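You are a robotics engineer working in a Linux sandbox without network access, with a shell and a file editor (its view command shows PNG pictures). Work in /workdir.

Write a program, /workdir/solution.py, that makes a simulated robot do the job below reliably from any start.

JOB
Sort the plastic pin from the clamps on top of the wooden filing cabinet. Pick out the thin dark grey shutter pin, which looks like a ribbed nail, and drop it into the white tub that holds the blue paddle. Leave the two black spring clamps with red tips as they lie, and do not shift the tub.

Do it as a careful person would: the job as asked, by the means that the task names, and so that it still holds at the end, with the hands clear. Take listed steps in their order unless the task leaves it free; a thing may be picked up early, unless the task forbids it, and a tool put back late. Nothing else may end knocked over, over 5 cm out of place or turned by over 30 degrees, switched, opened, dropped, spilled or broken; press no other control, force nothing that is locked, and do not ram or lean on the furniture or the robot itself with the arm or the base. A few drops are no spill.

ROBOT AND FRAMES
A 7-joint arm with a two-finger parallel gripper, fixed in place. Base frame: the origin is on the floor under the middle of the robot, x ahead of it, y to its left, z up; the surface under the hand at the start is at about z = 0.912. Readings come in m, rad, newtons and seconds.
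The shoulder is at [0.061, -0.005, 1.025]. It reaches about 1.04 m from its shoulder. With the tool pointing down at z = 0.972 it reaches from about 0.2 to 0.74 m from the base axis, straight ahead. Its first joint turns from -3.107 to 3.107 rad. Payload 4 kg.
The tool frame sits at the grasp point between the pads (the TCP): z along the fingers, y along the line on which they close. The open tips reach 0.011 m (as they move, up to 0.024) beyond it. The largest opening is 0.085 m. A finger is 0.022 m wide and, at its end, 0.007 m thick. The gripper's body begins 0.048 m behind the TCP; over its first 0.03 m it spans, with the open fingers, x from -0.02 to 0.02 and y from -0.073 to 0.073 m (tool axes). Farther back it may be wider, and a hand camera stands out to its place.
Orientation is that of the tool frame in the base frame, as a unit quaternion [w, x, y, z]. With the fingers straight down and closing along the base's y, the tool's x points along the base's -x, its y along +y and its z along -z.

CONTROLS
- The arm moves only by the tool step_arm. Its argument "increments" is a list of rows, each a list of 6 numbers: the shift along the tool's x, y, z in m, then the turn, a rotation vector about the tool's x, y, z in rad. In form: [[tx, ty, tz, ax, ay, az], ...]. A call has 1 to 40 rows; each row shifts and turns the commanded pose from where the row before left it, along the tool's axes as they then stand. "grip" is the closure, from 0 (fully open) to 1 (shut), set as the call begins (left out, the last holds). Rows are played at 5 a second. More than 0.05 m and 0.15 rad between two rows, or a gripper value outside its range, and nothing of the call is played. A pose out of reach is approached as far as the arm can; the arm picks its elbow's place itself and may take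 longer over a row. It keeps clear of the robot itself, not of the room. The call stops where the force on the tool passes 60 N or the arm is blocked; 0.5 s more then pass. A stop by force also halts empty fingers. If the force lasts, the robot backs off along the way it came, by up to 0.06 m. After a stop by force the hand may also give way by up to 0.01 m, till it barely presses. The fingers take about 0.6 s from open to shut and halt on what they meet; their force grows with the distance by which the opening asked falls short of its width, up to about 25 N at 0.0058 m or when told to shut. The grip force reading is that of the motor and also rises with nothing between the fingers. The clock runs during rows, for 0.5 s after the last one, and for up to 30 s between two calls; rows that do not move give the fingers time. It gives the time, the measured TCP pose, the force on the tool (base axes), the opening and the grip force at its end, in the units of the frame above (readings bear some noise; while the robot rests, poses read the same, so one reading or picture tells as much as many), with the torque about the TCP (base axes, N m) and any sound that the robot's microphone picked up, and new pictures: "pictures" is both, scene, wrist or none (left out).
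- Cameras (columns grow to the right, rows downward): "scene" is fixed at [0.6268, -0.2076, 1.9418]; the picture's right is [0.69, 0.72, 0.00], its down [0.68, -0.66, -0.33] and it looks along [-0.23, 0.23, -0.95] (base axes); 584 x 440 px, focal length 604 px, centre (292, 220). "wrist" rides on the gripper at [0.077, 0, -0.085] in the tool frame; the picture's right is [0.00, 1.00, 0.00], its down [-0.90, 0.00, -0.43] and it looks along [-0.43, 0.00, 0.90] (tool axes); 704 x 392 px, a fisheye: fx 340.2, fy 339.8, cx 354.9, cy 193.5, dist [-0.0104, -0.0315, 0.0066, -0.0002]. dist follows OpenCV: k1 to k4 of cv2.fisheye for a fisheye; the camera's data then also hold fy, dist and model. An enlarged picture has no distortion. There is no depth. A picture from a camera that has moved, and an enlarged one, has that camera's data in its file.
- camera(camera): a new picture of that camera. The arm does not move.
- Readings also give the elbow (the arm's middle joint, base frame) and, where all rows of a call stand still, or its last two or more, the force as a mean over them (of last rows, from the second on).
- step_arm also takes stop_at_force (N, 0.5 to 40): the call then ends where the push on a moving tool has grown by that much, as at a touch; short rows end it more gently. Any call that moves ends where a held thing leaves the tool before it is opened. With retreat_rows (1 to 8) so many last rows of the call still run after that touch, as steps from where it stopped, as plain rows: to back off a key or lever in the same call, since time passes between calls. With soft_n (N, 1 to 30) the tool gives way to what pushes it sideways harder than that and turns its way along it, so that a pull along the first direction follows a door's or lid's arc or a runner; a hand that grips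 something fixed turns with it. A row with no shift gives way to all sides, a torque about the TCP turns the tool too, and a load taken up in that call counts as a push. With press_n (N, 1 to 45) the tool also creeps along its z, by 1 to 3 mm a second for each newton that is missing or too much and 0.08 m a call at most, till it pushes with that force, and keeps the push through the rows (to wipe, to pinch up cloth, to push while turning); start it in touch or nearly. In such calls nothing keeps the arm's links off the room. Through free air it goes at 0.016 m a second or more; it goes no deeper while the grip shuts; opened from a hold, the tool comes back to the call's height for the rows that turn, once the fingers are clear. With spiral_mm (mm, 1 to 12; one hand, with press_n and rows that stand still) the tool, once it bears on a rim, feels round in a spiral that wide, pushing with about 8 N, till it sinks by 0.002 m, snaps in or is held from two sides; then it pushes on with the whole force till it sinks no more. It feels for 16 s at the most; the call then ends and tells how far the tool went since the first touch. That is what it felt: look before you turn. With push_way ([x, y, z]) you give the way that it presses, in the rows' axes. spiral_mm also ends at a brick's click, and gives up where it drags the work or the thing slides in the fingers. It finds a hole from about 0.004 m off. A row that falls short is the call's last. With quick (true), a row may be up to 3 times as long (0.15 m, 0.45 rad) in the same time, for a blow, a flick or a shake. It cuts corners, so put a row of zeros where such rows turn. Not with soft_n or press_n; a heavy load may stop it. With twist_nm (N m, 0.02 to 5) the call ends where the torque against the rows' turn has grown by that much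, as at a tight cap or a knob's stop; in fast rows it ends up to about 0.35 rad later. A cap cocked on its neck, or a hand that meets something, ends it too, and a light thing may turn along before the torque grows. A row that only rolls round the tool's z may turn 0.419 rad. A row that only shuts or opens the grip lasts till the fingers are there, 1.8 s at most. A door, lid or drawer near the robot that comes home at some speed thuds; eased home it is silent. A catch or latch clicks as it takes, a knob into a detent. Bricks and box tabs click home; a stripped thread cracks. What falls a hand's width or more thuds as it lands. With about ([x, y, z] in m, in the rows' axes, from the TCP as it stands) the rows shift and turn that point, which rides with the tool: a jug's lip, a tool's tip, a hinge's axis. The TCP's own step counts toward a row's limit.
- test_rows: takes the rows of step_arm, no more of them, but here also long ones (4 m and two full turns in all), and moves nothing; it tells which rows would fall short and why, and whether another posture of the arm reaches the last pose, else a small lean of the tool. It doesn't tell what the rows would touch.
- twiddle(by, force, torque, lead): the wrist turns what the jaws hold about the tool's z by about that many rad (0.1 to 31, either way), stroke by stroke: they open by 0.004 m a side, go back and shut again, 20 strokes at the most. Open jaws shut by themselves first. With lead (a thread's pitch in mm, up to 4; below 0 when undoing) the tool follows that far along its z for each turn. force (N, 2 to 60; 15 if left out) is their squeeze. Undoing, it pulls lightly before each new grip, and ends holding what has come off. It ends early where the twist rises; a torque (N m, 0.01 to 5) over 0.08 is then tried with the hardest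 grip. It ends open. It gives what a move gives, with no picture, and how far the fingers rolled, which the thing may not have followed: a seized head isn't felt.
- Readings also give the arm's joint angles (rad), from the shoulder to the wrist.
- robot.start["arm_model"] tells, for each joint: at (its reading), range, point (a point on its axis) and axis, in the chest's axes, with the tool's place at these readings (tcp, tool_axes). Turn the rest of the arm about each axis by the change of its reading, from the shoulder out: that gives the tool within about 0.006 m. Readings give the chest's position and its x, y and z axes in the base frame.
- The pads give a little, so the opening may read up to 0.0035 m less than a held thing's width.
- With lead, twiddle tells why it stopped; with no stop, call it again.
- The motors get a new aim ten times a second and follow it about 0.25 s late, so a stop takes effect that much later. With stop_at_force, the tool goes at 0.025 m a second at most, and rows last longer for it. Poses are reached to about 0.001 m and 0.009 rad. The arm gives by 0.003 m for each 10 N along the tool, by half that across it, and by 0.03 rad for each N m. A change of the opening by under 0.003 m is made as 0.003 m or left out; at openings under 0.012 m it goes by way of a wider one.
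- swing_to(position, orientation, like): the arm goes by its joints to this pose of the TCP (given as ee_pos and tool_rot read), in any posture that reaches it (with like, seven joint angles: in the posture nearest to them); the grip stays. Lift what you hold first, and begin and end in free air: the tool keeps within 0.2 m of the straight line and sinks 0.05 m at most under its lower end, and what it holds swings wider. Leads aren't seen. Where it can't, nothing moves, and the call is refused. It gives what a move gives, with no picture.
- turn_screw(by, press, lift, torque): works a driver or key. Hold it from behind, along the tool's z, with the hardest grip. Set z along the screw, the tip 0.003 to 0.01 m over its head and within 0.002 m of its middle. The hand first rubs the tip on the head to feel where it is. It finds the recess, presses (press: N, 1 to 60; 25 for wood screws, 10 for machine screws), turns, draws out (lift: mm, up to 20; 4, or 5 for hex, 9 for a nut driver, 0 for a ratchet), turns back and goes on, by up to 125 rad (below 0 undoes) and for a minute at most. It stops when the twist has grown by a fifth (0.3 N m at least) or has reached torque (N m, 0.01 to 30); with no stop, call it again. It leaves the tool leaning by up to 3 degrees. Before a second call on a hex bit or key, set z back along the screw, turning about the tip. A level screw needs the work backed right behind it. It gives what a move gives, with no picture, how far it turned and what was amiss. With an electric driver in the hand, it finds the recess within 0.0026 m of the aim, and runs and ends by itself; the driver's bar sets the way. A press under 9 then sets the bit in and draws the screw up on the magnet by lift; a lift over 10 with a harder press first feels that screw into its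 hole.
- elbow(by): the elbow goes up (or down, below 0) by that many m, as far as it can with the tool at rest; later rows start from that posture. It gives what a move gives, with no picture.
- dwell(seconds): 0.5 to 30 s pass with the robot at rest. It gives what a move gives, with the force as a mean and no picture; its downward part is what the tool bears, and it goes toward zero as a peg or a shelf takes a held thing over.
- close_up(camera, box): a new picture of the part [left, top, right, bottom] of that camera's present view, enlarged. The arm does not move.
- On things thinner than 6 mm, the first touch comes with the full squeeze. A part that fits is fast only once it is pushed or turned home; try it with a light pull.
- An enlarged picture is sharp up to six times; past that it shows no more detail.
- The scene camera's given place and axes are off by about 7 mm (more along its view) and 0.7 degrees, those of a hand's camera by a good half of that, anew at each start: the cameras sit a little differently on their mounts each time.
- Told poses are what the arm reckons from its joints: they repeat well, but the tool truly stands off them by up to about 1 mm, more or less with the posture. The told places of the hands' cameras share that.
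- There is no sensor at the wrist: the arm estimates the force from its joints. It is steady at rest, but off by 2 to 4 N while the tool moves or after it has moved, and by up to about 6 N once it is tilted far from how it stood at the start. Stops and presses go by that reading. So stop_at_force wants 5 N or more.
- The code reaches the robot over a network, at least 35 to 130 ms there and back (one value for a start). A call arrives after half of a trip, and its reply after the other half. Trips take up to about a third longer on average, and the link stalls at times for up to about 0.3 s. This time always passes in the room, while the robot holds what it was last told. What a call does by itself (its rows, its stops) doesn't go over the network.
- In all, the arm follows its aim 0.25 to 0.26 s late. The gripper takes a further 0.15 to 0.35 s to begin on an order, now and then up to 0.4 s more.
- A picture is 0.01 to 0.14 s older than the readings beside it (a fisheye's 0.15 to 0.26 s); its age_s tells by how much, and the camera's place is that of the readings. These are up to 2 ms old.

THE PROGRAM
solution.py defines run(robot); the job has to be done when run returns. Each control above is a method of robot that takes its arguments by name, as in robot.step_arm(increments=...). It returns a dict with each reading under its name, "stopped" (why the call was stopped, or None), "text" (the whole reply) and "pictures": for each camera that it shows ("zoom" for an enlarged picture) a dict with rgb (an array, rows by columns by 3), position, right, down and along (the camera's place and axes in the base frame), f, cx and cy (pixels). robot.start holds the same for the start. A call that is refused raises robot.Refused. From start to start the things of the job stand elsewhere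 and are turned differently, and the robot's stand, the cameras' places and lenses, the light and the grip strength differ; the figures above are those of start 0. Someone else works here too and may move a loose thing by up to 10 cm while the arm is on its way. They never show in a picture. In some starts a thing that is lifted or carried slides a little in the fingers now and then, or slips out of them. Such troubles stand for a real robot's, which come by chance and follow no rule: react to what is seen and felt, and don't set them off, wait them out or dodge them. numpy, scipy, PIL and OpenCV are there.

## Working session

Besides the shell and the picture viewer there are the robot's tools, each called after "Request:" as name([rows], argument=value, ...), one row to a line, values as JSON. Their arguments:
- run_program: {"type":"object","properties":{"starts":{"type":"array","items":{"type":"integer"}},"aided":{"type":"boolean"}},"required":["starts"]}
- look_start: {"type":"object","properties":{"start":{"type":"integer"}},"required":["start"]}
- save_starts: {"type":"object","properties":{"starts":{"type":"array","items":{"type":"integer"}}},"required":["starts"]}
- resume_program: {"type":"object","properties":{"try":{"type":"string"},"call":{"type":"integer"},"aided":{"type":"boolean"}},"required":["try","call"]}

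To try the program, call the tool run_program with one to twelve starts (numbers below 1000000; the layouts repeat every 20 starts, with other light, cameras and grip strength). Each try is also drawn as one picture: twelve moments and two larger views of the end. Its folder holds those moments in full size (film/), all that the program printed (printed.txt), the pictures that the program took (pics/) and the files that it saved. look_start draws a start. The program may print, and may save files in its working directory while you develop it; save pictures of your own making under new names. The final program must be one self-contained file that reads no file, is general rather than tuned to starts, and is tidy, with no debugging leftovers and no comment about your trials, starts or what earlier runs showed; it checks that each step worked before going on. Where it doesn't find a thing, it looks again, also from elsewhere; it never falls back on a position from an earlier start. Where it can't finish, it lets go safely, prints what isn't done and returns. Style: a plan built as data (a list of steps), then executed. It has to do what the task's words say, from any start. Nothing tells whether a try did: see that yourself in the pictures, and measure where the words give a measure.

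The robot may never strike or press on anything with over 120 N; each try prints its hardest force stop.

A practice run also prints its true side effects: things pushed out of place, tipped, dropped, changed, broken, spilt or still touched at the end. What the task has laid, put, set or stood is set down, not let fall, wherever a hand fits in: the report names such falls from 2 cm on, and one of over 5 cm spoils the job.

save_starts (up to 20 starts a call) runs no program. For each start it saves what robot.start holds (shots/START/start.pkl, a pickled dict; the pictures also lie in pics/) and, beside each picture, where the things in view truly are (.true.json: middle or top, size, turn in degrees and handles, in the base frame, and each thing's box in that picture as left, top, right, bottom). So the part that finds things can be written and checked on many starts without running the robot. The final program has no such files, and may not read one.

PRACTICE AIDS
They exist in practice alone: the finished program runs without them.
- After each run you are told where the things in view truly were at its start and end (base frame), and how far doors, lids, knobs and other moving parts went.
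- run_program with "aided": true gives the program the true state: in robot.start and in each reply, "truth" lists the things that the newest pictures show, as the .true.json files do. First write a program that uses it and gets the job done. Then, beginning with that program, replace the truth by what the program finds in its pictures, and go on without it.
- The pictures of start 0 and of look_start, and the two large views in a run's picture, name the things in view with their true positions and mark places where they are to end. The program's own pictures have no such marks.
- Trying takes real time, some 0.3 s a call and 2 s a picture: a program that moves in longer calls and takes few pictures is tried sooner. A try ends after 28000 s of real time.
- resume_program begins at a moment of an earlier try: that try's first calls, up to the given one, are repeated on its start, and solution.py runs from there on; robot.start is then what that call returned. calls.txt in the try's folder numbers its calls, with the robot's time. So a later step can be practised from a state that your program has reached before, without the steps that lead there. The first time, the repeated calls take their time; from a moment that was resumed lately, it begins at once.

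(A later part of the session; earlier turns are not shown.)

```bash
cd /workdir && cmp dev/main.py solution.py; wc -l solution.py && sed -n 1,380p solution.py
```

```text
742 solution.py
"""Pick the shutter pin off the cabinet top and drop it into the tub that holds the blue paddle.

PLAN, at the end of the file, lists the steps. Each checks its own result and raises Setback
if it is not as it should be; the plan then goes back to the step named for that case.
Lengths are in m, angles in rad, places in the base frame unless said otherwise.
"""
from collections import namedtuple
from itertools import product

import cv2
import numpy as np
from scipy.spatial.transform import Rotation

# The things.
TOP_Z = 0.912                  # the cabinet top as given; the fingertips feel for the real one
PIN_LENGTH = 0.076
PIN_RADIUS = 0.0045            # over the ribs
HEAD_RADIUS = 0.009
PIN_Z = TOP_Z + 0.006          # its axis as it lies
CLAMP_TOP_Z = TOP_Z + 0.03
RIM_Z = TOP_Z + 0.125
RIM_RADIUS = 0.065
FOOT_RADIUS = 0.054

# The hand, in tool axes.
FULL_GAP = 0.085
TIP = 0.0235                   # how far the nearly shut fingers reach beyond the TCP
FINGER_HALF_WIDTH = 0.011
TIP_THICKNESS = 0.007          # over a finger's last 0.01 m
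FINGER_THICKNESS = 0.013
SHAFT_GAPS = (0.003, 0.012)    # openings that mean the pin's shaft is held
CAMERA_DEPTH_ERROR = 0.025     # how far a camera may sit off along its view

# The way of working.
TRAVEL_Z = TOP_Z + 0.28        # the TCP passes over everything on the top at this height
CARRY_Z = RIM_Z + 0.08
SURVEY_HEIGHT = 0.42           # of the hand camera over the top
TUB_VIEW_HEIGHTS = (0.33, 0.36, 0.39, 0.42)
WORK_AREA = (np.array([0.45, 0.0, PIN_Z]), 0.6)  # middle and half size of the square in reach
GRASP_PLACES = 0.004 * np.arange(-9, 5)  # from the pin's middle toward its head
GRASP_SKEWS = (0, -0.3, 0.3, -0.6, 0.6)
GRASP_PITCHES = (0, -0.25, 0.25, -0.5, 0.5)
GRASP_GAPS = (0.032, 0.026, 0.020, 0.016)
DROP_DEPTHS = (0.032, 0.015)   # of the fingertips under the rim
TOUCH_FORCE = 7.0
MAX_SETBACKS = 16

UP = np.array([0.0, 0.0, 1.0])
NO_LEAN = np.zeros(3)

Pin = namedtuple("Pin", "centre yaw score")        # yaw runs from its point to its head
Tub = namedtuple("Tub", "centre paddle_yaw")       # the paddle's top leans toward paddle_yaw
Grasp = namedtuple("Grasp", "along turn pitch gap")  # relative to the pin
Pose = namedtuple("Pose", "position yaw lean")     # lean: rotation vector off straight down
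Step = namedtuple("Step", "name action back_to")


class Setback(Exception):
    """A step did not come out as it should."""


# ---------------------------------------------------------------- geometry

def wrap(angle):
    return (angle + np.pi) % (2 * np.pi) - np.pi


def heading(vector):
    return np.arctan2(vector[1], vector[0])


def level(yaw):
    """The level unit vector with that heading."""
    return np.array([np.cos(yaw), np.sin(yaw), 0.0])


def at_height(point, z):
    return np.array([point[0], point[1], z])


def apart(points, point):
    """Level distance."""
    return np.linalg.norm((np.asarray(points) - point)[..., :2], axis=-1)


def lean_toward(yaw, angle):
    """The lean that swings the fingers from straight down toward that heading."""
    return angle * np.cross(level(yaw), UP)


def tool_axes(yaw, lean):
    """The tool's axes as columns: pointing down with its x along yaw, then leaned."""
    upright = np.column_stack([level(yaw), np.cross(-UP, level(yaw)), -UP])
    return Rotation.from_rotvec(lean).as_matrix() @ upright


def project(picture, points):
    """Pixels (column, row) of points in a pinhole or fisheye picture."""
    rays = np.asarray(points) - picture["position"]
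    x, y, z = (rays @ picture[axis] for axis in ("right", "down", "along"))
    if "dist" in picture:
        radius = np.hypot(x, y) + 1e-9
        angle = np.arctan2(radius, z)
        scale = angle * np.polyval([*picture["dist"][::-1], 1.0], angle ** 2) / radius
        scale = np.where(angle < 1.05, scale, 1e6)  # beyond the lens's image circle
    else:
        scale = 1 / np.maximum(z, 1e-6)
    return np.stack([picture["cx"] + picture["f"] * x * scale,
                     picture["cy"] + picture.get("fy", picture["f"]) * y * scale], axis=-1)


# ---------------------------------------------------------------- seeing

class PlaneView:
    """A picture redrawn to scale on a square of a plane (a level one unless axes are given)."""

    def __init__(self, picture, centre, half_size, pitch=0.001, axes=np.eye(3)[:2]):
        self.centre, self.pitch, self.axes = np.asarray(centre, float), pitch, axes
        self.eye = np.asarray(picture["position"])
        self.middle = int(round(half_size / pitch))
        rows, columns = np.indices((2 * self.middle + 1,) * 2)
        self.points = self.point(np.stack([columns, rows], axis=-1))
        pixels = project(picture, self.points).astype(np.float32)
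        height, width = picture["rgb"].shape[:2]
        self.seen = ((pixels >= 0) & (pixels <= (width - 1, height - 1))).all(axis=-1)
        smooth = cv2.GaussianBlur(picture["rgb"].astype(np.float32), (0, 0), 0.7)
        self.rgb = cv2.remap(smooth, np.clip(pixels, -9, 9999), None, cv2.INTER_LINEAR)
        red, green, blue = np.moveaxis(self.rgb, -1, 0)
        yellowness = (green - blue) / (green + blue + 15)  # shadows hardly change it
        warmth = red - blue                                # a sheen hardly changes it
        warm = warmth > np.maximum(0.4 * (red + blue), 0.6 * np.percentile(warmth, 90))
        self.red = (red > 2.4 * green + 10) & (red > 50) & (yellowness < 0.36)
        self.blue = (blue > 1.15 * red + 4) & (blue > green)
        self.wood = yellowness > 0.42
        self.maybe_wood = self.wood | (warm & (yellowness > 0.25) & (red < 2.2 * green))

    def point(self, cells):
        return self.centre + ((np.asarray(cells) - self.middle) * self.pitch) @ self.axes

    def read(self, layer, points):
        """The values of a layer of this view at those points."""
        cells = (np.asarray(points) - self.centre) @ self.axes.T / self.pitch + self.middle
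        cells = np.clip(np.rint(cells).astype(int), 0, 2 * self.middle)
        return layer[cells[..., 1], cells[..., 0]]

    def morph(self, layer, operation, radius):
        size = 2 * int(round(radius / self.pitch)) + 1
        disc = cv2.getStructuringElement(cv2.MORPH_ELLIPSE, (size, size))
        if layer.dtype == bool:
            return cv2.morphologyEx(layer.astype(np.uint8), operation, disc) > 0
        return cv2.morphologyEx(layer, operation, disc)

    def distance_to(self, mask):
        cells = cv2.distanceTransform((~mask).astype(np.uint8), cv2.DIST_L2, 5)
        return np.minimum(cells, 1 / self.pitch) * self.pitch

    def outline(self):
        """The mask of the wooden top with all that covers it."""
        patches = self.morph(self.wood, cv2.MORPH_OPEN, 0.006).astype(np.uint8)
        count, labels, stats, _ = cv2.connectedComponentsWithStats(patches)
        hull = np.zeros_like(patches)
        if count > 1:
            largest = (labels == 1 + np.argmax(stats[1:, cv2.CC_STAT_AREA])).astype(np.uint8)
            cv2.fillConvexPoly(hull, cv2.convexHull(cv2.findNonZero(largest)), 1)
        return hull > 0


def best_bar(view, rate, allowed):
    """The pin-sized bar that rates highest. rate is given mean(layer, part of the bar)."""
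    reach = int((PIN_LENGTH / 2 + 0.012) / view.pitch)
    y, x = np.mgrid[-reach:reach + 1, -reach:reach + 1] * view.pitch
    best = Pin(view.centre, 0.0, 0.0)
    for yaw in np.radians(np.arange(0, 180, 5)):
        along, across = x * np.cos(yaw) + y * np.sin(yaw), y * np.cos(yaw) - x * np.sin(yaw)
        to_end = PIN_LENGTH / 2 - abs(along)
        parts = {"core": (to_end > 0.002) & (abs(across) < 0.0016),
                 "left": (to_end > 0.011) & (abs(across - PIN_RADIUS - 0.002) < 0.0016),
                 "right": (to_end > 0.011) & (abs(across + PIN_RADIUS + 0.002) < 0.0016),
                 "ends": (abs(to_end + 0.005) < 0.004) & (abs(across) < PIN_RADIUS)}

        def mean(layer, part):
            kernel = (parts[part] / parts[part].sum()).astype(np.float32)
            return cv2.filter2D(layer.astype(np.float32), -1, kernel, borderType=cv2.BORDER_CONSTANT)

        score = rate(mean) * allowed
        cell = np.unravel_index(np.argmax(score), score.shape)
        if score[cell] > best.score:
            best = Pin(view.point(cell[::-1]), yaw, float(score[cell]))
    return best


def find_pin(view, coarse=False, expected=False):
    """The pin lying on the wood: a thin grey bar without red. None if there is no such thing.

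    In a coarse picture its colour runs into the wood's, so its darkness counts as well.
    If it is expected in the view's middle, it is sought only there, and a sheen is allowed for.
    """
    if expected:
        bare, where = view.maybe_wood, apart(view.points, view.centre) < 0.03
    else:
        bare, where = view.wood, view.outline()
    solid = ~bare
    if coarse:
        green = view.rgb[..., 1]
        shade = green / (view.morph(green, cv2.MORPH_CLOSE, 0.012) + 1)
        solid, bare = solid | (shade < 0.62), bare & (shade > 0.5)
    solid = solid & view.seen & ~view.red & ~view.blue

    def rate(mean):
        flanks = mean(bare, "left") * mean(bare, "right")
        return mean(solid, "core") ** 2 * flanks * (0.7 + 0.3 * mean(bare, "ends"))

    pin = best_bar(view, rate, where & (view.distance_to(view.red) > 0.005))
    if pin.score < (0.25 if expected else 0.35):
        return None
    centre, yaw, points = pin.centre, pin.yaw, view.points[solid]
    for _ in range(2):
        along, across = ((points - centre) @ level(yaw + turn) for turn in (0, np.pi / 2))
        shaft = (abs(along) < 0.027) & (abs(across) < PIN_RADIUS + 0.001)
        slope, offset = np.polyfit(along[shaft], across[shaft], 1)
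        centre, yaw = centre + offset * level(yaw + np.pi / 2), yaw + np.arctan(slope)
    ends = (abs(abs(along) - PIN_LENGTH / 2 + 0.004) < 0.006) & (abs(across) < HEAD_RADIUS)
    return Pin(centre, yaw if along[ends].sum() > 0 else yaw + np.pi, pin.score)


def find_tub(picture, around, half_size, pitch=0.002):
    """The round rim that has the blue paddle in it, or None."""
    view = PlaneView(picture, at_height(around, RIM_Z), half_size, pitch)
    blue = view.morph(view.blue, cv2.MORPH_OPEN, 0.004)
    if not blue.any():
        return None
    white = cv2.GaussianBlur(np.log(view.rgb.min(axis=-1) + 30), (0, 0), 0.001 / pitch)
    slope = np.stack([*np.gradient(white, pitch)[::-1], 0 * white], axis=-1) * view.seen[..., None]
    slope /= np.maximum(np.linalg.norm(slope, axis=-1, keepdims=True), 20)  # clear edges count alike
    spokes = np.array([level(yaw) for yaw in np.linspace(0, 2 * np.pi, 72, endpoint=False)])
    centres = view.points[view.distance_to(blue) < 0.7 * RIM_RADIUS]

    def rim_share(radius):
        edges = view.read(slope, centres[:, None] + radius * spokes)
        return ((edges * spokes).sum(axis=-1) ** 8).mean(axis=1)

    doubt = 0.002 + RIM_RADIUS * CAMERA_DEPTH_ERROR / (view.eye[2] - RIM_Z)
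    sizes = RIM_RADIUS + np.linspace(-doubt, doubt, 2 * int(np.ceil(doubt / 0.002)) + 1)
    scores = np.max([rim_share(size) for size in sizes], axis=0)
    if scores.max() < 0.56:
        return None
    near_best = apart(centres, centres[np.argmax(scores)]) < 0.01
    centre = centres[near_best & (scores > 0.9 * scores.max())].mean(axis=0)
    paddle = view.points[blue & (apart(view.points, centre) < 2.5 * RIM_RADIUS)]
    return Tub(centre, heading(apart(paddle, centre) ** 2 @ (paddle - centre)))


def pin_shows_in_tub(picture, tub):
    """Whether a dark bar lies on the tub's floor, beside the paddle or across it."""
    view = PlaneView(picture, at_height(tub.centre, TOP_Z + 0.018), RIM_RADIUS + 0.02)
    shade = np.log(view.rgb.max(axis=-1) + 5)
    off_paddle = view.distance_to(view.rgb[..., 2] > 0.85 * view.rgb[..., 0]) > 0.002
    dark = np.minimum(view.morph(shade, cv2.MORPH_BLACKHAT, 0.005), 0.5) * off_paddle

    def rate(mean):
        return mean(dark, "core") - np.maximum(mean(dark, "left"), mean(dark, "right"))

    return best_bar(view, rate, apart(view.points, tub.centre) < FOOT_RADIUS - 0.012).score > 0.14


def camera_error(picture, position, axes, gap):
    """How far the hand camera sits off across its view, in tool axes, judged by where the
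    fingertips show against the wood. None if they do not stand out."""
    tips = position + axes @ (FINGER_HALF_WIDTH, 0, TIP)
    view = PlaneView(picture, tips, gap / 2 + 0.034, 0.0004, axes.T[1:])
    yellow = view.rgb[..., 1] - view.rgb[..., 2]
    wood = (view.maybe_wood & (yellow > 0.4 * np.percentile(yellow, 75))).astype(np.float32)
    reach = int((gap / 2 + 0.018) / view.pitch)
    ahead, across = np.mgrid[-reach:reach + 1, -reach:reach + 1] * view.pitch
    inner_face = 0.085 * gap * np.clip(-ahead / 0.012, 0, 1)  # the part of it that the camera sees

    def fingers(half_gap, margin):
        out = abs(across) - half_gap
        thickness = np.where(ahead < margin - 0.01, FINGER_THICKNESS, TIP_THICKNESS)
        return (-0.016 < ahead) & (ahead < margin) & (-inner_face - margin < out) & (out < thickness + margin)

    def fit(half_gap):
        inside = fingers(half_gap, 0) & ~fingers(half_gap, -0.002)
        outside = fingers(half_gap, 0.002) & ~fingers(half_gap, 0)
        return cv2.matchTemplate(wood, (outside / outside.sum() - inside / inside.sum()).astype(np.float32),
                                 cv2.TM_CCORR)

    score = np.max([fit(gap / 2 + step) for step in np.linspace(-0.002, 0.002, 9)], axis=0)
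    if score.max() < 0.5:
        return None
    row, column = np.unravel_index(np.argmax(score), score.shape)
    shown_at = view.point((column + reach, row + reach))
    ray = (shown_at - view.eye) / np.linalg.norm(shown_at - view.eye)
    error = tips - shown_at
    return axes.T @ (error - (error @ ray) * ray)


def lookouts(view):
    """Places spread over the top to look down from, well inside its edges."""
    inside = view.distance_to(~view.outline()) > 0.12
    reach = apart(view.points, np.zeros(3))
    points = view.points[inside & view.wood & (0.35 < reach) & (reach < 0.8)]
    places = []
    while len(points):
        places.append(points[np.argmin(apart(points, points.mean(axis=0)))])
        points = points[apart(points, places[-1]) > 0.18]
    return places


# ---------------------------------------------------------------- room for the hand

def hand_points(gap):
    """Points that fill the hand, its camera and the space between its fingers (tool axes)."""
    side = gap / 2
    slices = [  # distance behind the tips, x from, x to, half span in y
        (0.000, -0.011, 0.011, side + TIP_THICKNESS),
        (0.010, -0.011, 0.011, side + FINGER_THICKNESS),
        (0.025, -0.011, 0.011, side + FINGER_THICKNESS),
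        (0.038, -0.018, 0.018, side + 0.018),
        (0.047, -0.020, 0.020, side + 0.036),
        (0.070, -0.020, 0.020, 0.064),
        (0.095, -0.038, 0.038, 0.068),
        (0.095, 0.040, 0.100, 0.030),
        (0.125, -0.045, 0.045, 0.060),
        (0.140, 0.040, 0.110, 0.035),
        (0.200, -0.050, 0.080, 0.050)]
    return np.array([(x, y, TIP - behind) for behind, back, front, half in slices
                     for x in np.linspace(back, front, 7) for y in np.linspace(-half, half, 15)])


class Surroundings:
    """What stands round the pin, from a view straight down on it."""

    def __init__(self, view, pin, tub):
        self.view, self.pin, self.tub = view, pin, tub
        along, across = ((view.points - pin.centre) @ level(pin.yaw + turn) for turn in (0, np.pi / 2))
        radius = np.where(along > PIN_LENGTH / 2 - 0.012, HEAD_RADIUS + 0.003, PIN_RADIUS + 0.002)
        own = (abs(along) < PIN_LENGTH / 2 + 0.005) & (abs(across) < radius)
        things = view.morph(~view.maybe_wood & view.seen & view.outline() & ~own, cv2.MORPH_OPEN, 0.001)
        for z, size in np.linspace((TOP_Z, FOOT_RADIUS), (RIM_Z, RIM_RADIUS), 12):
            crossing = view.eye + (view.points - view.eye) * (view.eye[2] - z) / (view.eye[2] - PIN_Z)
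            things &= apart(crossing, tub.centre) > size + 0.004  # the tub is known by its shape
        clamps = things & (view.distance_to(view.red) < 0.075)
        self.to_low = view.distance_to(things)
        self.to_tall = view.distance_to(view.morph(things & ~clamps, cv2.MORPH_OPEN, 0.006))

    def clearance(self, points):
        """The least level distance from these points to anything that reaches up to them."""
        low, under_rim = points[:, 2] < CLAMP_TOP_Z, points[:, 2] < RIM_Z + 0.005
        return min(self.view.read(self.to_low, points[low]).min(),
                   self.view.read(self.to_tall, points).min() - 0.005,
                   apart(points[under_rim], self.tub.centre).min() - RIM_RADIUS - 0.004)

    def lets_pin_swing(self, along, skew):
        """Whether the pin's ends stay clear as fingers set askew shut and turn it straight."""
        pivot = self.pin.centre + along * level(self.pin.yaw)
        levers = np.linspace(-PIN_LENGTH / 2, PIN_LENGTH / 2, 13) - along
        points = np.array([pivot + lever * level(self.pin.yaw + share * skew)
                           for lever in levers[abs(levers) > 0.02] for share in (0.7, 1.2)])
        return (self.view.read(self.to_low, points).min() > HEAD_RADIUS
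                and apart(points, self.tub.centre).min() > FOOT_RADIUS + HEAD_RADIUS)


# ---------------------------------------------------------------- the arm

class Arm:
    """Straight moves, the gripper and the cameras."""

    def __init__(self, robot):
        self.robot, self.reading = robot, robot.start
        model = robot.start["arm_model"]
        shoulder, elbow, wrist = (np.array(model["point"][joint]) for joint in (1, 3, 5))
        self.shoulder = shoulder + robot.start["chest position"]
        self.upper_arm, self.forearm, self.hand = np.linalg.norm(
            [elbow - shoulder, wrist - elbow, model["tcp"] - wrist], axis=1)
        self.wrist_limit = model["range"][5][1]
        camera = robot.start["pictures"]["wrist"]
        self.camera_place = self.axes.T @ (camera["position"] - self.position)
        self.camera_tilt = np.arccos(camera["along"] @ self.axes[:, 2])
        self.camera_error = np.zeros(3)
```

```bash
cd /workdir && sed -n 380,760p solution.py
```

```text
        self.camera_error = np.zeros(3)

    @property
    def position(self):
        return np.array(self.reading["ee_pos"])

    @property
    def axes(self):
        w, x, y, z = self.reading["tool_rot"]
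        return Rotation.from_quat([x, y, z, w]).as_matrix()

    @property
    def pose(self):
        x, _, z = self.axes.T
        lean = lean_toward(heading(z), np.arctan2(np.hypot(z[0], z[1]), -z[2]))
        return Pose(self.position, heading(Rotation.from_rotvec(-lean).apply(x)), lean)

    @property
    def gap(self):
        return self.reading["finger_gap"]

    def bearing(self, point):
        return heading(point - self.shoulder)

    def reaches(self, position, pointing):
        """Whether the arm is long enough for this, and its wrist bends far enough (elbow up)."""
        span = position - self.hand * pointing - self.shoulder
        length = np.linalg.norm(span)
        if length > self.upper_arm + self.forearm - 0.02:
            return False
        cosine = (length ** 2 + self.forearm ** 2 - self.upper_arm ** 2) / (2 * length * self.forearm)
        slope = np.arcsin(span[2] / length) - np.arccos(np.clip(cosine, -1, 1))
        forearm = np.cos(slope) * level(heading(span)) + np.sin(slope) * UP
        return forearm @ pointing > np.cos(self.wrist_limit - 0.04)

    def reachable_lean(self, pose):
        """The pose's lean, with just as much more outward as it takes to reach it."""
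        for extra in np.arange(0, 0.9, 0.01):
            lean = pose.lean + lean_toward(self.bearing(pose.position), extra)
            if self.reaches(pose.position, tool_axes(pose.yaw, lean)[:, 2]):
                break
        return lean

    def rows_to(self, goal, pace):
        """Rows along the straight line, turning the way round that the last joint allows."""
        start = self.pose
        turn = wrap(goal.yaw - start.yaw)
        last_joint = (self.reading["joint angles"][-1] + turn
                      - wrap(self.bearing(goal.position) - self.bearing(start.position)))
        turn += wrap(last_joint) - last_joint
        shift, tilt = goal.position - start.position, self.reachable_lean(goal) - start.lean
        count = int(np.ceil(max(np.linalg.norm(shift) / pace, np.linalg.norm([turn, *tilt]) / 0.11, 1)))
        while True:
            rows, position, axes = [], start.position, self.axes
            for share in np.arange(1, count + 1) / count:
                pose = Pose(start.position + share * shift, start.yaw + share * turn,
                            start.lean + share * (goal.lean - start.lean))
                next_axes = tool_axes(pose.yaw, self.reachable_lean(pose))
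                rows.append([*axes.T @ (pose.position - position),
                             *Rotation.from_matrix(axes.T @ next_axes).as_rotvec()])
                position, axes = pose.position, next_axes
            if np.linalg.norm(np.array(rows)[:, 3:], axis=1).max() < 0.145 or count > 200:
                return np.array(rows).tolist()
            count += count // 2 + 1

    def play(self, goal, pace, **options):
        """Move toward the goal; tell why the move was stopped, if it was."""
        rows = self.rows_to(goal, pace)
        for first in range(0, len(rows), 40):
            self.reading = self.robot.step_arm(increments=rows[first:first + 40], **options)
            if self.reading["stopped"]:
                return self.reading["stopped"]
        return None

    def move(self, goal, pace=0.03, gap=None, guarded=False):
        """Go to the goal through free air. A guarded move is slow and ends at a light touch."""
        options = {} if gap is None else {"grip": 1 - gap / FULL_GAP}
        if guarded:
            options["stop_at_force"] = TOUCH_FORCE
        stopped = self.play(goal, pace, **options)
        if stopped:
            raise Setback(f"the arm was {stopped}")
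        if np.linalg.norm(self.position - goal.position) > 0.008:
            raise Setback("the arm fell short of its goal")

    def shift(self, step, **options):
        pose = self.pose
        self.move(pose._replace(position=pose.position + step), **options)

    def rise_to(self, z, **options):
        if self.position[2] < z - 0.005:
            self.shift((z - self.position[2]) * UP, **options)

    def grip(self, gap):
        self.reading = self.robot.step_arm(increments=[[0.0] * 6], grip=1 - gap / FULL_GAP)

    def look_down_on(self, point, height, yaw, **options):
        """Put the hand camera straight over the point."""
        lean = lean_toward(yaw, self.camera_tilt)
        position = at_height(point, TOP_Z + height) - tool_axes(yaw, lean) @ self.camera_place
        self.move(Pose(position, yaw, lean), **options)

    def corrected(self, picture):
        return dict(picture, position=picture["position"] + self.axes @ self.camera_error)

    def scene_picture(self):
        return self.robot.camera(camera="scene")["pictures"]["scene"]

    def hand_picture(self):
        return self.corrected(self.robot.camera(camera="wrist")["pictures"]["wrist"])

    def enlarged(self, picture, point, half):
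        """A new, enlarged picture of a square round the point in the hand camera's picture."""
        height, width = picture["rgb"].shape[:2]
        middle = np.clip(project(picture, point), half, (width - half, height - half)).astype(int)
        reply = self.robot.close_up(camera="wrist", box=np.append(middle - half, middle + half).tolist())
        return self.corrected(reply["pictures"]["zoom"])


# ---------------------------------------------------------------- the job

class Job:
    """The steps, and what they have learnt so far."""

    def __init__(self, robot):
        self.arm = Arm(robot)
        self.lookouts = []
        self.tub = self.pin = self.surroundings = self.grasp = None
        self.last_trace = None   # where the pin was last seen or held
        self.pick_pose = None    # set while the pin is in the fingers
        self.drop_depths = iter(DROP_DEPTHS)

    # Helpers

    def survey(self, place):
        """Look straight down on a place from high up, with the open fingers out of the way."""
        arm = self.arm
        arm.rise_to(TRAVEL_Z)
        arm.look_down_on(place, SURVEY_HEIGHT, arm.bearing(place), gap=FULL_GAP)
        return arm.hand_picture()

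    def places_for_pin(self):
        if self.last_trace is not None:
            yield self.last_trace
        hint = find_pin(PlaneView(self.arm.scene_picture(), *WORK_AREA, 0.002), coarse=True)
        if hint:
            yield hint.centre
        yield from self.lookouts

    def grasp_pose(self, grasp, lift=0.0):
        """The pose with the fingertips that far over the top, either side of the pin."""
        yaw = self.pin.yaw + grasp.turn
        tips = at_height(self.pin.centre + grasp.along * level(self.pin.yaw), TOP_Z)
        lean = self.arm.reachable_lean(Pose(tips + (TIP + 0.04) * UP, yaw, lean_toward(yaw, grasp.pitch)))
        axes = tool_axes(yaw, lean)
        lowest_corner = abs(axes[2, :2]) @ (FINGER_HALF_WIDTH, grasp.gap / 2 + TIP_THICKNESS)
        return Pose(tips - TIP * axes[:, 2] + (lowest_corner + lift) * UP, yaw, lean)

    def follow_pin(self, picture):
        """Take the pin's place anew from a close picture; it must still lie about where it did."""
        pin = find_pin(PlaneView(picture, self.pin.centre, 0.08), expected=True)
        if pin is None:
            raise Setback("the pin is no longer under the hand")
        turned = wrap(2 * (pin.yaw - self.pin.yaw)) / 2
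        self.last_trace = pin.centre
        if apart(pin.centre, self.pin.centre) > 0.02 or abs(turned) > 0.2:
            raise Setback("the pin lies elsewhere now")
        self.pin = pin._replace(yaw=self.pin.yaw + turned)

    def drop_pose(self, z):
        """The pose that holds the pin across the paddle, over its lower half, the tips at z."""
        yaw = self.tub.paddle_yaw + np.pi / 2
        if np.cos(yaw - self.arm.bearing(self.tub.centre)) < 0:
            yaw += np.pi
        middle = at_height(self.tub.centre, z + TIP) - 0.01 * level(self.tub.paddle_yaw)
        off_middle = 0.75 * self.grasp.along * np.sign(np.cos(self.grasp.turn))
        return Pose(middle + off_middle * level(yaw), yaw, NO_LEAN)

    # Steps

    def locate_tub(self):
        picture = self.arm.scene_picture()
        self.lookouts = self.lookouts or lookouts(PlaneView(picture, *WORK_AREA, 0.004)) or [WORK_AREA[0]]
        self.tub = find_tub(picture, *WORK_AREA)
        for place in self.lookouts:
            self.tub = self.tub or find_tub(self.survey(place), place, 0.35)
        if self.tub is None:
            raise Setback("no tub with a blue paddle is in sight")

    def locate_pin(self):
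        for place in self.places_for_pin():
            picture = self.survey(place)
            pin = find_pin(PlaneView(picture, at_height(place, PIN_Z), 0.33, 0.0015))
            if pin is None:
                continue
            if apart(pin.centre, place) > 0.04:
                picture = self.survey(pin.centre)
            view = PlaneView(self.arm.enlarged(picture, pin.centre, 140), pin.centre, 0.16)
            self.pin = find_pin(view, expected=True)
            if self.pin:
                self.last_trace = self.pin.centre
                self.tub = find_tub(picture, self.pin.centre, 0.35) or self.tub
                self.surroundings = Surroundings(view, self.pin, self.tub)
                return
        raise Setback("the pin is nowhere in sight on the top")

    def choose_grasp(self):
        """The plainest grasp that keeps the hand well off the clamps, the tub and all else."""
        best_merit, self.grasp = -np.inf, None
        hands = {gap: hand_points(gap) for gap in GRASP_GAPS}
        for along, skew in product(GRASP_PLACES, GRASP_SKEWS):
            if skew and not self.surroundings.lets_pin_swing(along, skew):
                continue
            for gap, flip, pitch in product(GRASP_GAPS, (0, np.pi), GRASP_PITCHES):
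                play = gap / 2 - FINGER_HALF_WIDTH * np.tan(abs(skew)) - PIN_RADIUS / np.cos(skew)
                grasp = Grasp(along, flip + skew, pitch, gap)
                pose = self.grasp_pose(grasp)
                facing = abs(wrap(pose.yaw - self.arm.bearing(pose.position)))
                if play < 0.003 or facing > 2.8:
                    continue
                axes = tool_axes(pose.yaw, pose.lean)
                room = self.surroundings.clearance(pose.position + hands[gap] @ axes.T)
                merit = (min(room, 0.008) + 0.5 * min(play, 0.009) - 0.1 * abs(along) - 0.008 * abs(skew)
                         - 0.01 * np.linalg.norm(pose.lean) - 0.02 * abs(axes[2, 1]) - 0.0005 * facing)
                if room > 0.0015 and merit > best_merit:
                    best_merit, self.grasp = merit, grasp
        if self.grasp is None:
            raise Setback("there is no room for the fingers beside the pin")

    def line_up(self):
        """Turn the hand high up, then come down in stages, taking the pin's place anew at each."""
        arm, grasp = self.arm, self.grasp
        arm.move(self.grasp_pose(grasp, 0.23), gap=grasp.gap)
        arm.move(self.grasp_pose(grasp, 0.085))
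        picture = arm.hand_picture()
        error = camera_error(picture, arm.position, arm.axes, arm.gap)
        if error is not None:
            arm.camera_error = arm.camera_error + error
            picture["position"] = picture["position"] + arm.axes @ error
        self.follow_pin(picture)
        arm.move(self.grasp_pose(grasp, 0.035), pace=0.015)
        self.follow_pin(arm.hand_picture())
        arm.move(self.grasp_pose(grasp, 0.031))

    def touch_down(self):
        arm = self.arm
        touched = arm.play(self.grasp_pose(self.grasp, -0.012), 0.004, stop_at_force=TOUCH_FORCE)
        if not touched:
            raise Setback("the fingertips did not meet the top")
        if arm.position[2] > self.grasp_pose(self.grasp, 0.005).position[2]:
            raise Setback("the fingertips met something above the top")
        arm.shift(0.0012 * UP)

    def pinch(self):
        arm = self.arm
        arm.grip(0.0)
        gap = arm.gap
        if not SHAFT_GAPS[0] < gap < SHAFT_GAPS[1]:
            arm.grip(self.grasp.gap)
            raise Setback(f"the fingers shut to {gap * 1000:.1f} mm, which is not the pin's shaft")
        self.pick_pose = arm.pose

    def lift(self):
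        self.arm.shift(0.04 * UP, pace=0.008)

    def check_hold(self):
        self.arm.grip(0.0)
        if self.arm.gap < SHAFT_GAPS[0]:
            self.pick_pose, self.last_trace = None, self.arm.position
            raise Setback("the pin has left the fingers")

    def carry_to_tub(self):
        """Go over the tub and sight it afresh, until it is seen right under the camera."""
        arm = self.arm
        arm.rise_to(CARRY_Z, pace=0.02)
        for height in TUB_VIEW_HEIGHTS:
            place = self.tub.centre
            arm.look_down_on(place, height, self.drop_pose(RIM_Z).yaw, pace=0.02)
            tub = find_tub(arm.hand_picture(), place, 0.22, 0.001)
            if tub and apart(tub.centre, place) < 0.035:
                self.tub = tub
                return
            self.tub = tub or find_tub(arm.scene_picture(), *WORK_AREA) or self.tub
        raise Setback("the tub is not under the hand")

    def lower_into_tub(self):
        """Take the fingertips under the rim; each further try goes less deep."""
        self.arm.move(self.drop_pose(RIM_Z + 0.025), pace=0.015)
        self.arm.move(self.drop_pose(RIM_Z - next(self.drop_depths, 0.0)), pace=0.005, guarded=True)

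    def let_go(self):
        self.arm.grip(0.024)
        if self.arm.gap < 0.02:
            raise Setback("the fingers did not open")
        self.pick_pose, self.last_trace = None, self.tub.centre

    def withdraw(self):
        self.arm.rise_to(CARRY_Z, pace=0.015)

    def confirm(self):
        """The pin shows in the tub and nowhere round it. If the paddle hides it, look from the sides."""
        for aside in (0.0, 0.05, -0.05):
            floor = at_height(self.tub.centre, PIN_Z)
            picture = self.survey(floor + aside * level(self.tub.paddle_yaw + np.pi / 2))
            stray = find_pin(PlaneView(picture, floor, 0.33, 0.0015))
            if stray:
                self.last_trace = stray.centre
                raise Setback("the pin lies outside the tub")
            self.tub = find_tub(picture, floor, 0.22) or self.tub
            if pin_shows_in_tub(self.arm.enlarged(picture, at_height(self.tub.centre, PIN_Z), 66), self.tub):
                return
        raise Setback("the pin does not show in the tub")

    def leave_safely(self):
        """Lay the pin back where it was taken, if it is still held, and take the hand away."""
        arm = self.arm
        if self.pick_pose and arm.gap > SHAFT_GAPS[0]:
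            arm.rise_to(CARRY_Z)
            arm.move(self.pick_pose._replace(position=at_height(self.pick_pose.position, CARRY_Z)))
            arm.play(self.pick_pose, 0.005, stop_at_force=TOUCH_FORCE)
            arm.grip(self.grasp.gap)
        arm.rise_to(TRAVEL_Z)


PLAN = [
    Step("locate the tub", Job.locate_tub, back_to="locate the tub"),
    Step("locate the pin", Job.locate_pin, back_to="confirm"),
    Step("choose a grasp", Job.choose_grasp, back_to="locate the pin"),
    Step("line up over the pin", Job.line_up, back_to="locate the pin"),
    Step("touch down", Job.touch_down, back_to="locate the pin"),
    Step("pinch the pin", Job.pinch, back_to="locate the pin"),
    Step("lift the pin", Job.lift, back_to="check the hold"),
    Step("check the hold", Job.check_hold, back_to="locate the pin"),
    Step("carry it to the tub", Job.carry_to_tub, back_to="check the hold"),
    Step("lower it into the tub", Job.lower_into_tub, back_to="check the hold"),
    Step("check it is still held", Job.check_hold, back_to="withdraw"),
    Step("let go", Job.let_go, back_to="let go"),
    Step("withdraw", Job.withdraw, back_to="withdraw"),
    Step("confirm", Job.confirm, back_to="locate the pin"),
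]


def run(robot):
    job = Job(robot)
    names = [step.name for step in PLAN]
    index = setbacks = 0
    while index < len(PLAN) and setbacks <= MAX_SETBACKS:
        step = PLAN[index]
        try:
            step.action(job)
            index += 1
        except (Setback, robot.Refused) as trouble:
            print(f"{step.name}: {trouble}")
            setbacks += 1
            index = names.index(step.back_to)
    if index == len(PLAN):
        print("Done: the pin is in the tub.")
        return
    print(f"Not done: the pin is not known to be in the tub; gave up at '{step.name}'.")
    try:
        job.leave_safely()
    except (Setback, robot.Refused) as trouble:
        print(f"The hand could not be taken clear: {trouble}")
```

Request:
run_program(starts=[500,501,502,503,504,505,506,507,508,509,510,511], aided=false)

```text
start 500: the program ran to its end; ended at 46 s after 28 calls; force stops 0; side effects: none; picture: runs/016_start500/film.png
truly, at the start (base frame, m): mangled pin middle [0.633, 0.026, 0.918], turned 135.0 degrees; old compound tub middle [0.417, -0.134, 0.975], turned -155.0 degrees; spring clamp middle [0.636, 0.221, 0.925], turned 81.0 degrees; spring clamp middle [0.504, 0.083, 0.924], turned 54.0 degrees; cordless drill middle [0.322, -0.222, 1.023], turned 140.0 degrees; plastic paint paddle middle [0.396, -0.156, 1.002], turned 134.0 degrees; cordless drill middle [0.275, -0.339, 1.023], turned 127.0 degrees; tape measure middle [0.637, -0.283, 0.945], turned 135.0 degrees
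truly, at the end (base frame, m): mangled pin middle [0.445, -0.119, 0.932], turned 6.0 degrees; old compound tub middle [0.417, -0.134, 0.975], turned -155.0 degrees; spring clamp middle [0.636, 0.221, 0.925], turned 81.0 degrees; spring clamp middle [0.504, 0.083, 0.924], turned 54.0 degrees; plastic paint paddle middle [0.396, -0.156, 1.002], turned 134.0 degrees; cordless drill middle [0.322, -0.222, 1.023], turned 140.0 degrees; cordless drill middle [0.275, -0.339, 1.023], turned 127.0 degrees; tape measure middle [0.637, -0.283, 0.945], turned 135.0 degrees
Done: the pin is in the tub.

start 501: the program ran to its end; ended at 44 s after 28 calls; force stops 0; side effects: none; picture: runs/016_start501/film.png
truly, at the start (base frame, m): mangled pin middle [0.633, -0.045, 0.918], turned 135.0 degrees; old compound tub middle [0.417, -0.205, 0.975], turned -155.0 degrees; spring clamp middle [0.514, -0.064, 0.925], turned 151.0 degrees; spring clamp middle [0.721, -0.129, 0.924], turned 123.0 degrees; cordless drill middle [0.322, -0.293, 1.023], turned 140.0 degrees; cordless drill middle [0.275, -0.41, 1.023], turned 127.0 degrees; plastic paint paddle middle [0.396, -0.227, 1.002], turned 134.0 degrees
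truly, at the end (base frame, m): mangled pin middle [0.434, -0.177, 0.93], turned -102.0 degrees; old compound tub middle [0.417, -0.205, 0.975], turned -155.0 degrees; spring clamp middle [0.514, -0.064, 0.925], turned 151.0 degrees; spring clamp middle [0.721, -0.129, 0.924], turned 123.0 degrees; plastic paint paddle middle [0.396, -0.227, 1.002], turned 134.0 degrees; cordless drill middle [0.322, -0.293, 1.023], turned 140.0 degrees; cordless drill middle [0.275, -0.41, 1.023], turned 127.0 degrees; tape measure middle [0.637, -0.353, 0.945], turned 135.0 degrees
Done: the pin is in the tub.

start 502: the program ran to its end; ended at 47 s after 28 calls; force stops 0; side effects: none; picture: runs/016_start502/film.png
truly, at the start (base frame, m): mangled pin middle [0.704, -0.045, 0.918], turned 135.0 degrees; old compound tub middle [0.488, -0.205, 0.975], turned -155.0 degrees; spring clamp middle [0.74, 0.16, 0.925], turned -32.0 degrees; spring clamp middle [0.575, -0.101, 0.924], turned -32.0 degrees; plastic paint paddle middle [0.466, -0.227, 1.002], turned 134.0 degrees; cordless drill middle [0.392, -0.293, 1.023], turned 140.0 degrees; cordless drill middle [0.346, -0.41, 1.023], turned 127.0 degrees
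truly, at the end (base frame, m): mangled pin middle [0.508, -0.181, 0.929], turned -135.0 degrees; old compound tub middle [0.488, -0.205, 0.975], turned -155.0 degrees; spring clamp middle [0.74, 0.16, 0.925], turned -32.0 degrees; spring clamp middle [0.575, -0.101, 0.924], turned -32.0 degrees; plastic paint paddle middle [0.466, -0.227, 1.002], turned 134.0 degrees; cordless drill middle [0.392, -0.293, 1.023], turned 140.0 degrees; cordless drill middle [0.346, -0.41, 1.023], turned 127.0 degrees; tape measure middle [0.707, -0.353, 0.945], turned 135.0 degrees
truly, parts that move: upper side filing cabinet drawer slides from 0 (shut) to 313 (open) mm: 0 at the start, 0 to 0 on the way, 0 at the end
Done: the pin is in the tub.

start 503: the program ran to its end; ended at 48 s after 28 calls; force stops 0; side effects: none; picture: runs/016_start503/film.png
truly, at the start (base frame, m): mangled pin middle [0.668, -0.009, 0.918], turned 135.0 degrees; old compound tub middle [0.453, -0.17, 0.975], turned -155.0 degrees; spring clamp middle [0.955, 0.019, 0.925], turned 117.0 degrees; spring clamp middle [0.56, 0.057, 0.925], turned -124.0 degrees; plastic paint paddle middle [0.431, -0.191, 1.002], turned 134.0 degrees; cordless drill middle [0.357, -0.257, 1.023], turned 140.0 degrees
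truly, at the end (base frame, m): mangled pin middle [0.475, -0.148, 0.929], turned -139.0 degrees; old compound tub middle [0.453, -0.17, 0.975], turned -155.0 degrees; spring clamp middle [0.955, 0.019, 0.925], turned 117.0 degrees; spring clamp middle [0.56, 0.057, 0.925], turned -124.0 degrees; plastic paint paddle middle [0.431, -0.191, 1.001], turned 134.0 degrees; cordless drill middle [0.357, -0.257, 1.023], turned 140.0 degrees; cordless drill middle [0.31, -0.375, 1.023], turned 127.0 degrees; tape measure middle [0.672, -0.318, 0.945], turned 135.0 degrees
truly, parts that move: upper side filing cabinet drawer slides from 0 (shut) to 313 (open) mm: 0 at the start, 0 to 0 on the way, 0 at the end
Done: the pin is in the tub.

start 504: the program ran to its end; ended at 47 s after 28 calls; force stops 0; side effects: none; picture: runs/016_start504/film.png
truly, at the start (base frame, m): mangled pin middle [0.668, -0.009, 0.918], turned 135.0 degrees; old compound tub middle [0.453, -0.17, 0.975], turned -155.0 degrees; spring clamp middle [0.963, 0.022, 0.925], turned 168.0 degrees; spring clamp middle [0.741, -0.189, 0.924], turned -142.0 degrees; plastic paint paddle middle [0.431, -0.191, 1.002], turned 134.0 degrees; cordless drill middle [0.357, -0.257, 1.023], turned 140.0 degrees
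truly, at the end (base frame, m): mangled pin middle [0.478, -0.151, 0.931], turned 29.0 degrees; old compound tub middle [0.453, -0.17, 0.975], turned -155.0 degrees; spring clamp middle [0.963, 0.022, 0.925], turned 168.0 degrees; spring clamp middle [0.741, -0.189, 0.924], turned -142.0 degrees; plastic paint paddle middle [0.431, -0.191, 1.002], turned 134.0 degrees; cordless drill middle [0.357, -0.257, 1.023], turned 140.0 degrees; cordless drill middle [0.31, -0.375, 1.023], turned 127.0 degrees; tape measure middle [0.672, -0.318, 0.945], turned 135.0 degrees
Done: the pin is in the tub.

start 505: the program ran to its end; ended at 46 s after 28 calls; force stops 0; side effects: none; picture: runs/016_start505/film.png
truly, at the start (base frame, m): mangled pin middle [0.704, -0.045, 0.918], turned 135.0 degrees; old compound tub middle [0.488, -0.205, 0.975], turned -155.0 degrees; spring clamp middle [0.852, 0.096, 0.925], turned -62.0 degrees; spring clamp middle [0.866, -0.155, 0.924], turned 77.0 degrees; plastic paint paddle middle [0.466, -0.227, 1.002], turned 134.0 degrees; cordless drill middle [0.392, -0.293, 1.023], turned 140.0 degrees
truly, at the end (base frame, m): mangled pin middle [0.514, -0.186, 0.929], turned 158.0 degrees; old compound tub middle [0.488, -0.205, 0.975], turned -155.0 degrees; spring clamp middle [0.852, 0.096, 0.925], turned -62.0 degrees; spring clamp middle [0.866, -0.155, 0.924], turned 77.0 degrees; plastic paint paddle middle [0.466, -0.227, 1.001], turned 134.0 degrees; cordless drill middle [0.392, -0.293, 1.023], turned 140.0 degrees; cordless drill middle [0.346, -0.41, 1.023], turned 127.0 degrees; tape measure middle [0.707, -0.353, 0.945], turned 135.0 degrees
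truly, parts that move: upper side filing cabinet drawer slides from 0 (shut) to 313 (open) mm: 0 at the start, 0 to 0 on the way, 0 at the end
Done: the pin is in the tub.

start 506: the program ran to its end; ended at 46 s after 28 calls; force stops 0; side effects: none; picture: runs/016_start506/film.png
truly, at the start (base frame, m): mangled pin middle [0.668, -0.08, 0.918], turned 135.0 degrees; old compound tub middle [0.453, -0.24, 0.975], turned -155.0 degrees; spring clamp middle [0.827, -0.17, 0.925], turned 170.0 degrees; spring clamp middle [0.556, -0.148, 0.924], turned -60.0 degrees; cordless drill middle [0.357, -0.328, 1.023], turned 140.0 degrees; plastic paint paddle middle [0.431, -0.262, 1.002], turned 134.0 degrees; cordless drill middle [0.31, -0.445, 1.023], turned 127.0 degrees
truly, at the end (base frame, m): mangled pin middle [0.484, -0.233, 0.93], turned 13.0 degrees; old compound tub middle [0.453, -0.24, 0.975], turned -155.0 degrees; spring clamp middle [0.827, -0.17, 0.925], turned 170.0 degrees; spring clamp middle [0.556, -0.148, 0.924], turned -60.0 degrees; plastic paint paddle middle [0.431, -0.262, 1.002], turned 134.0 degrees; cordless drill middle [0.357, -0.328, 1.023], turned 140.0 degrees; cordless drill middle [0.31, -0.445, 1.023], turned 127.0 degrees; tape measure middle [0.672, -0.389, 0.945], turned 135.0 degrees
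Done: the pin is in the tub.

start 507: the program ran to its end; ended at 44 s after 28 calls; force stops 0; side effects: none; picture: runs/016_start507/film.png
truly, at the start (base frame, m): mangled pin middle [0.597, -0.009, 0.918], turned 135.0 degrees; old compound tub middle [0.382, -0.17, 0.975], turned -155.0 degrees; spring clamp middle [0.861, 0.158, 0.925], turned 140.0 degrees; spring clamp middle [0.691, -0.145, 0.924], turned -81.0 degrees; cordless drill middle [0.286, -0.257, 1.023], turned 140.0 degrees; plastic paint paddle middle [0.36, -0.191, 1.002], turned 134.0 degrees; cordless drill middle [0.24, -0.375, 1.023], turned 127.0 degrees; tape measure middle [0.601, -0.318, 0.945], turned 135.0 degrees
truly, at the end (base frame, m): mangled pin middle [0.412, -0.158, 0.931], turned 15.0 degrees; old compound tub middle [0.382, -0.17, 0.975], turned -155.0 degrees; spring clamp middle [0.861, 0.158, 0.925], turned 140.0 degrees; spring clamp middle [0.691, -0.145, 0.924], turned -81.0 degrees; plastic paint paddle middle [0.36, -0.191, 1.002], turned 134.0 degrees; cordless drill middle [0.286, -0.257, 1.023], turned 140.0 degrees; cordless drill middle [0.24, -0.375, 1.023], turned 127.0 degrees; tape measure middle [0.601, -0.318, 0.945], turned 135.0 degrees
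truly, parts that move: upper side filing cabinet drawer slides from 0 (shut) to 313 (open) mm: 0 at the start, 0 to 0 on the way, 0 at the end
Done: the pin is in the tub.

start 508: the program ran to its end; ended at 45 s after 28 calls; force stops 0; side effects: none; picture: runs/016_start508/film.png
truly, at the start (base frame, m): mangled pin middle [0.668, -0.009, 0.918], turned 135.0 degrees; old compound tub middle [0.453, -0.17, 0.975], turned -155.0 degrees; spring clamp middle [0.664, 0.122, 0.925], turned 25.0 degrees; spring clamp middle [0.832, -0.008, 0.924], turned -157.0 degrees
truly, at the end (base frame, m): mangled pin middle [0.478, -0.15, 0.931], turned 39.0 degrees; old compound tub middle [0.453, -0.17, 0.975], turned -155.0 degrees; spring clamp middle [0.664, 0.122, 0.925], turned 25.0 degrees; spring clamp middle [0.832, -0.008, 0.924], turned -157.0 degrees; plastic paint paddle middle [0.431, -0.191, 1.002], turned 134.0 degrees; cordless drill middle [0.357, -0.257, 1.023], turned 140.0 degrees; cordless drill middle [0.31, -0.375, 1.023], turned 127.0 degrees; tape measure middle [0.672, -0.318, 0.945], turned 135.0 degrees
Done: the pin is in the tub.

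start 509: the program ran to its end; ended at 45 s after 28 calls; force stops 0; side effects: none; picture: runs/016_start509/film.png
truly, at the start (base frame, m): mangled pin middle [0.668, -0.009, 0.918], turned 135.0 degrees; old compound tub middle [0.453, -0.17, 0.975], turned -155.0 degrees; spring clamp middle [0.797, 0.255, 0.925], turned -70.0 degrees; spring clamp middle [0.755, -0.234, 0.924], turned 173.0 degrees; plastic paint paddle middle [0.431, -0.191, 1.002], turned 134.0 degrees; cordless drill middle [0.357, -0.257, 1.023], turned 140.0 degrees; cordless drill middle [0.31, -0.375, 1.023], turned 127.0 degrees
truly, at the end (base frame, m): mangled pin middle [0.475, -0.147, 0.93], turned -165.0 degrees; old compound tub middle [0.453, -0.17, 0.975], turned -155.0 degrees; spring clamp middle [0.797, 0.255, 0.925], turned -70.0 degrees; spring clamp middle [0.755, -0.234, 0.924], turned 173.0 degrees; plastic paint paddle middle [0.431, -0.191, 1.002], turned 134.0 degrees; cordless drill middle [0.357, -0.257, 1.023], turned 140.0 degrees; cordless drill middle [0.31, -0.375, 1.023], turned 127.0 degrees; tape measure middle [0.672, -0.318, 0.945], turned 135.0 degrees
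Done: the pin is in the tub.

start 510: the program ran to its end; ended at 45 s after 28 calls; force stops 0; side effects: none; picture: runs/016_start510/film.png
truly, at the start (base frame, m): mangled pin middle [0.668, -0.08, 0.918], turned 135.0 degrees; old compound tub middle [0.453, -0.24, 0.975], turned -155.0 degrees; spring clamp middle [0.615, 0.0, 0.925], turned 8.0 degrees; spring clamp middle [0.589, -0.305, 0.924], turned -129.0 degrees; cordless drill middle [0.357, -0.328, 1.023], turned 140.0 degrees; plastic paint paddle middle [0.431, -0.262, 1.002], turned 134.0 degrees; cordless drill middle [0.31, -0.445, 1.023], turned 127.0 degrees
truly, at the end (base frame, m): mangled pin middle [0.472, -0.215, 0.929], turned 65.0 degrees; old compound tub middle [0.453, -0.24, 0.975], turned -155.0 degrees; spring clamp middle [0.615, 0.0, 0.925], turned 8.0 degrees; spring clamp middle [0.589, -0.305, 0.924], turned -129.0 degrees; plastic paint paddle middle [0.431, -0.262, 1.002], turned 135.0 degrees; cordless drill middle [0.357, -0.328, 1.023], turned 140.0 degrees; cordless drill middle [0.31, -0.445, 1.023], turned 127.0 degrees; tape measure middle [0.672, -0.389, 0.945], turned 135.0 degrees
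Done: the pin is in the tub.

start 511: the program ran to its end; ended at 47 s after 28 calls; force stops 0; side effects: none; picture: runs/016_start511/film.png
truly, at the start (base frame, m): mangled pin middle [0.668, -0.08, 0.918], turned 135.0 degrees; old compound tub middle [0.453, -0.24, 0.975], turned -155.0 degrees; spring clamp middle [0.826, 0.076, 0.925], turned -93.0 degrees; spring clamp middle [0.751, -0.205, 0.924], turned -148.0 degrees; plastic paint paddle middle [0.431, -0.262, 1.002], turned 134.0 degrees; cordless drill middle [0.357, -0.328, 1.023], turned 140.0 degrees
truly, at the end (base frame, m): mangled pin middle [0.478, -0.221, 0.929], turned -175.0 degrees; old compound tub middle [0.453, -0.24, 0.975], turned -155.0 degrees; spring clamp middle [0.826, 0.076, 0.925], turned -93.0 degrees; spring clamp middle [0.751, -0.205, 0.924], turned -148.0 degrees; plastic paint paddle middle [0.431, -0.262, 1.001], turned 134.0 degrees; cordless drill middle [0.357, -0.328, 1.023], turned 140.0 degrees; cordless drill middle [0.31, -0.445, 1.023], turned 127.0 degrees; tape measure middle [0.672, -0.389, 0.945], turned 135.0 degrees
Done: the pin is in the tub.
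```

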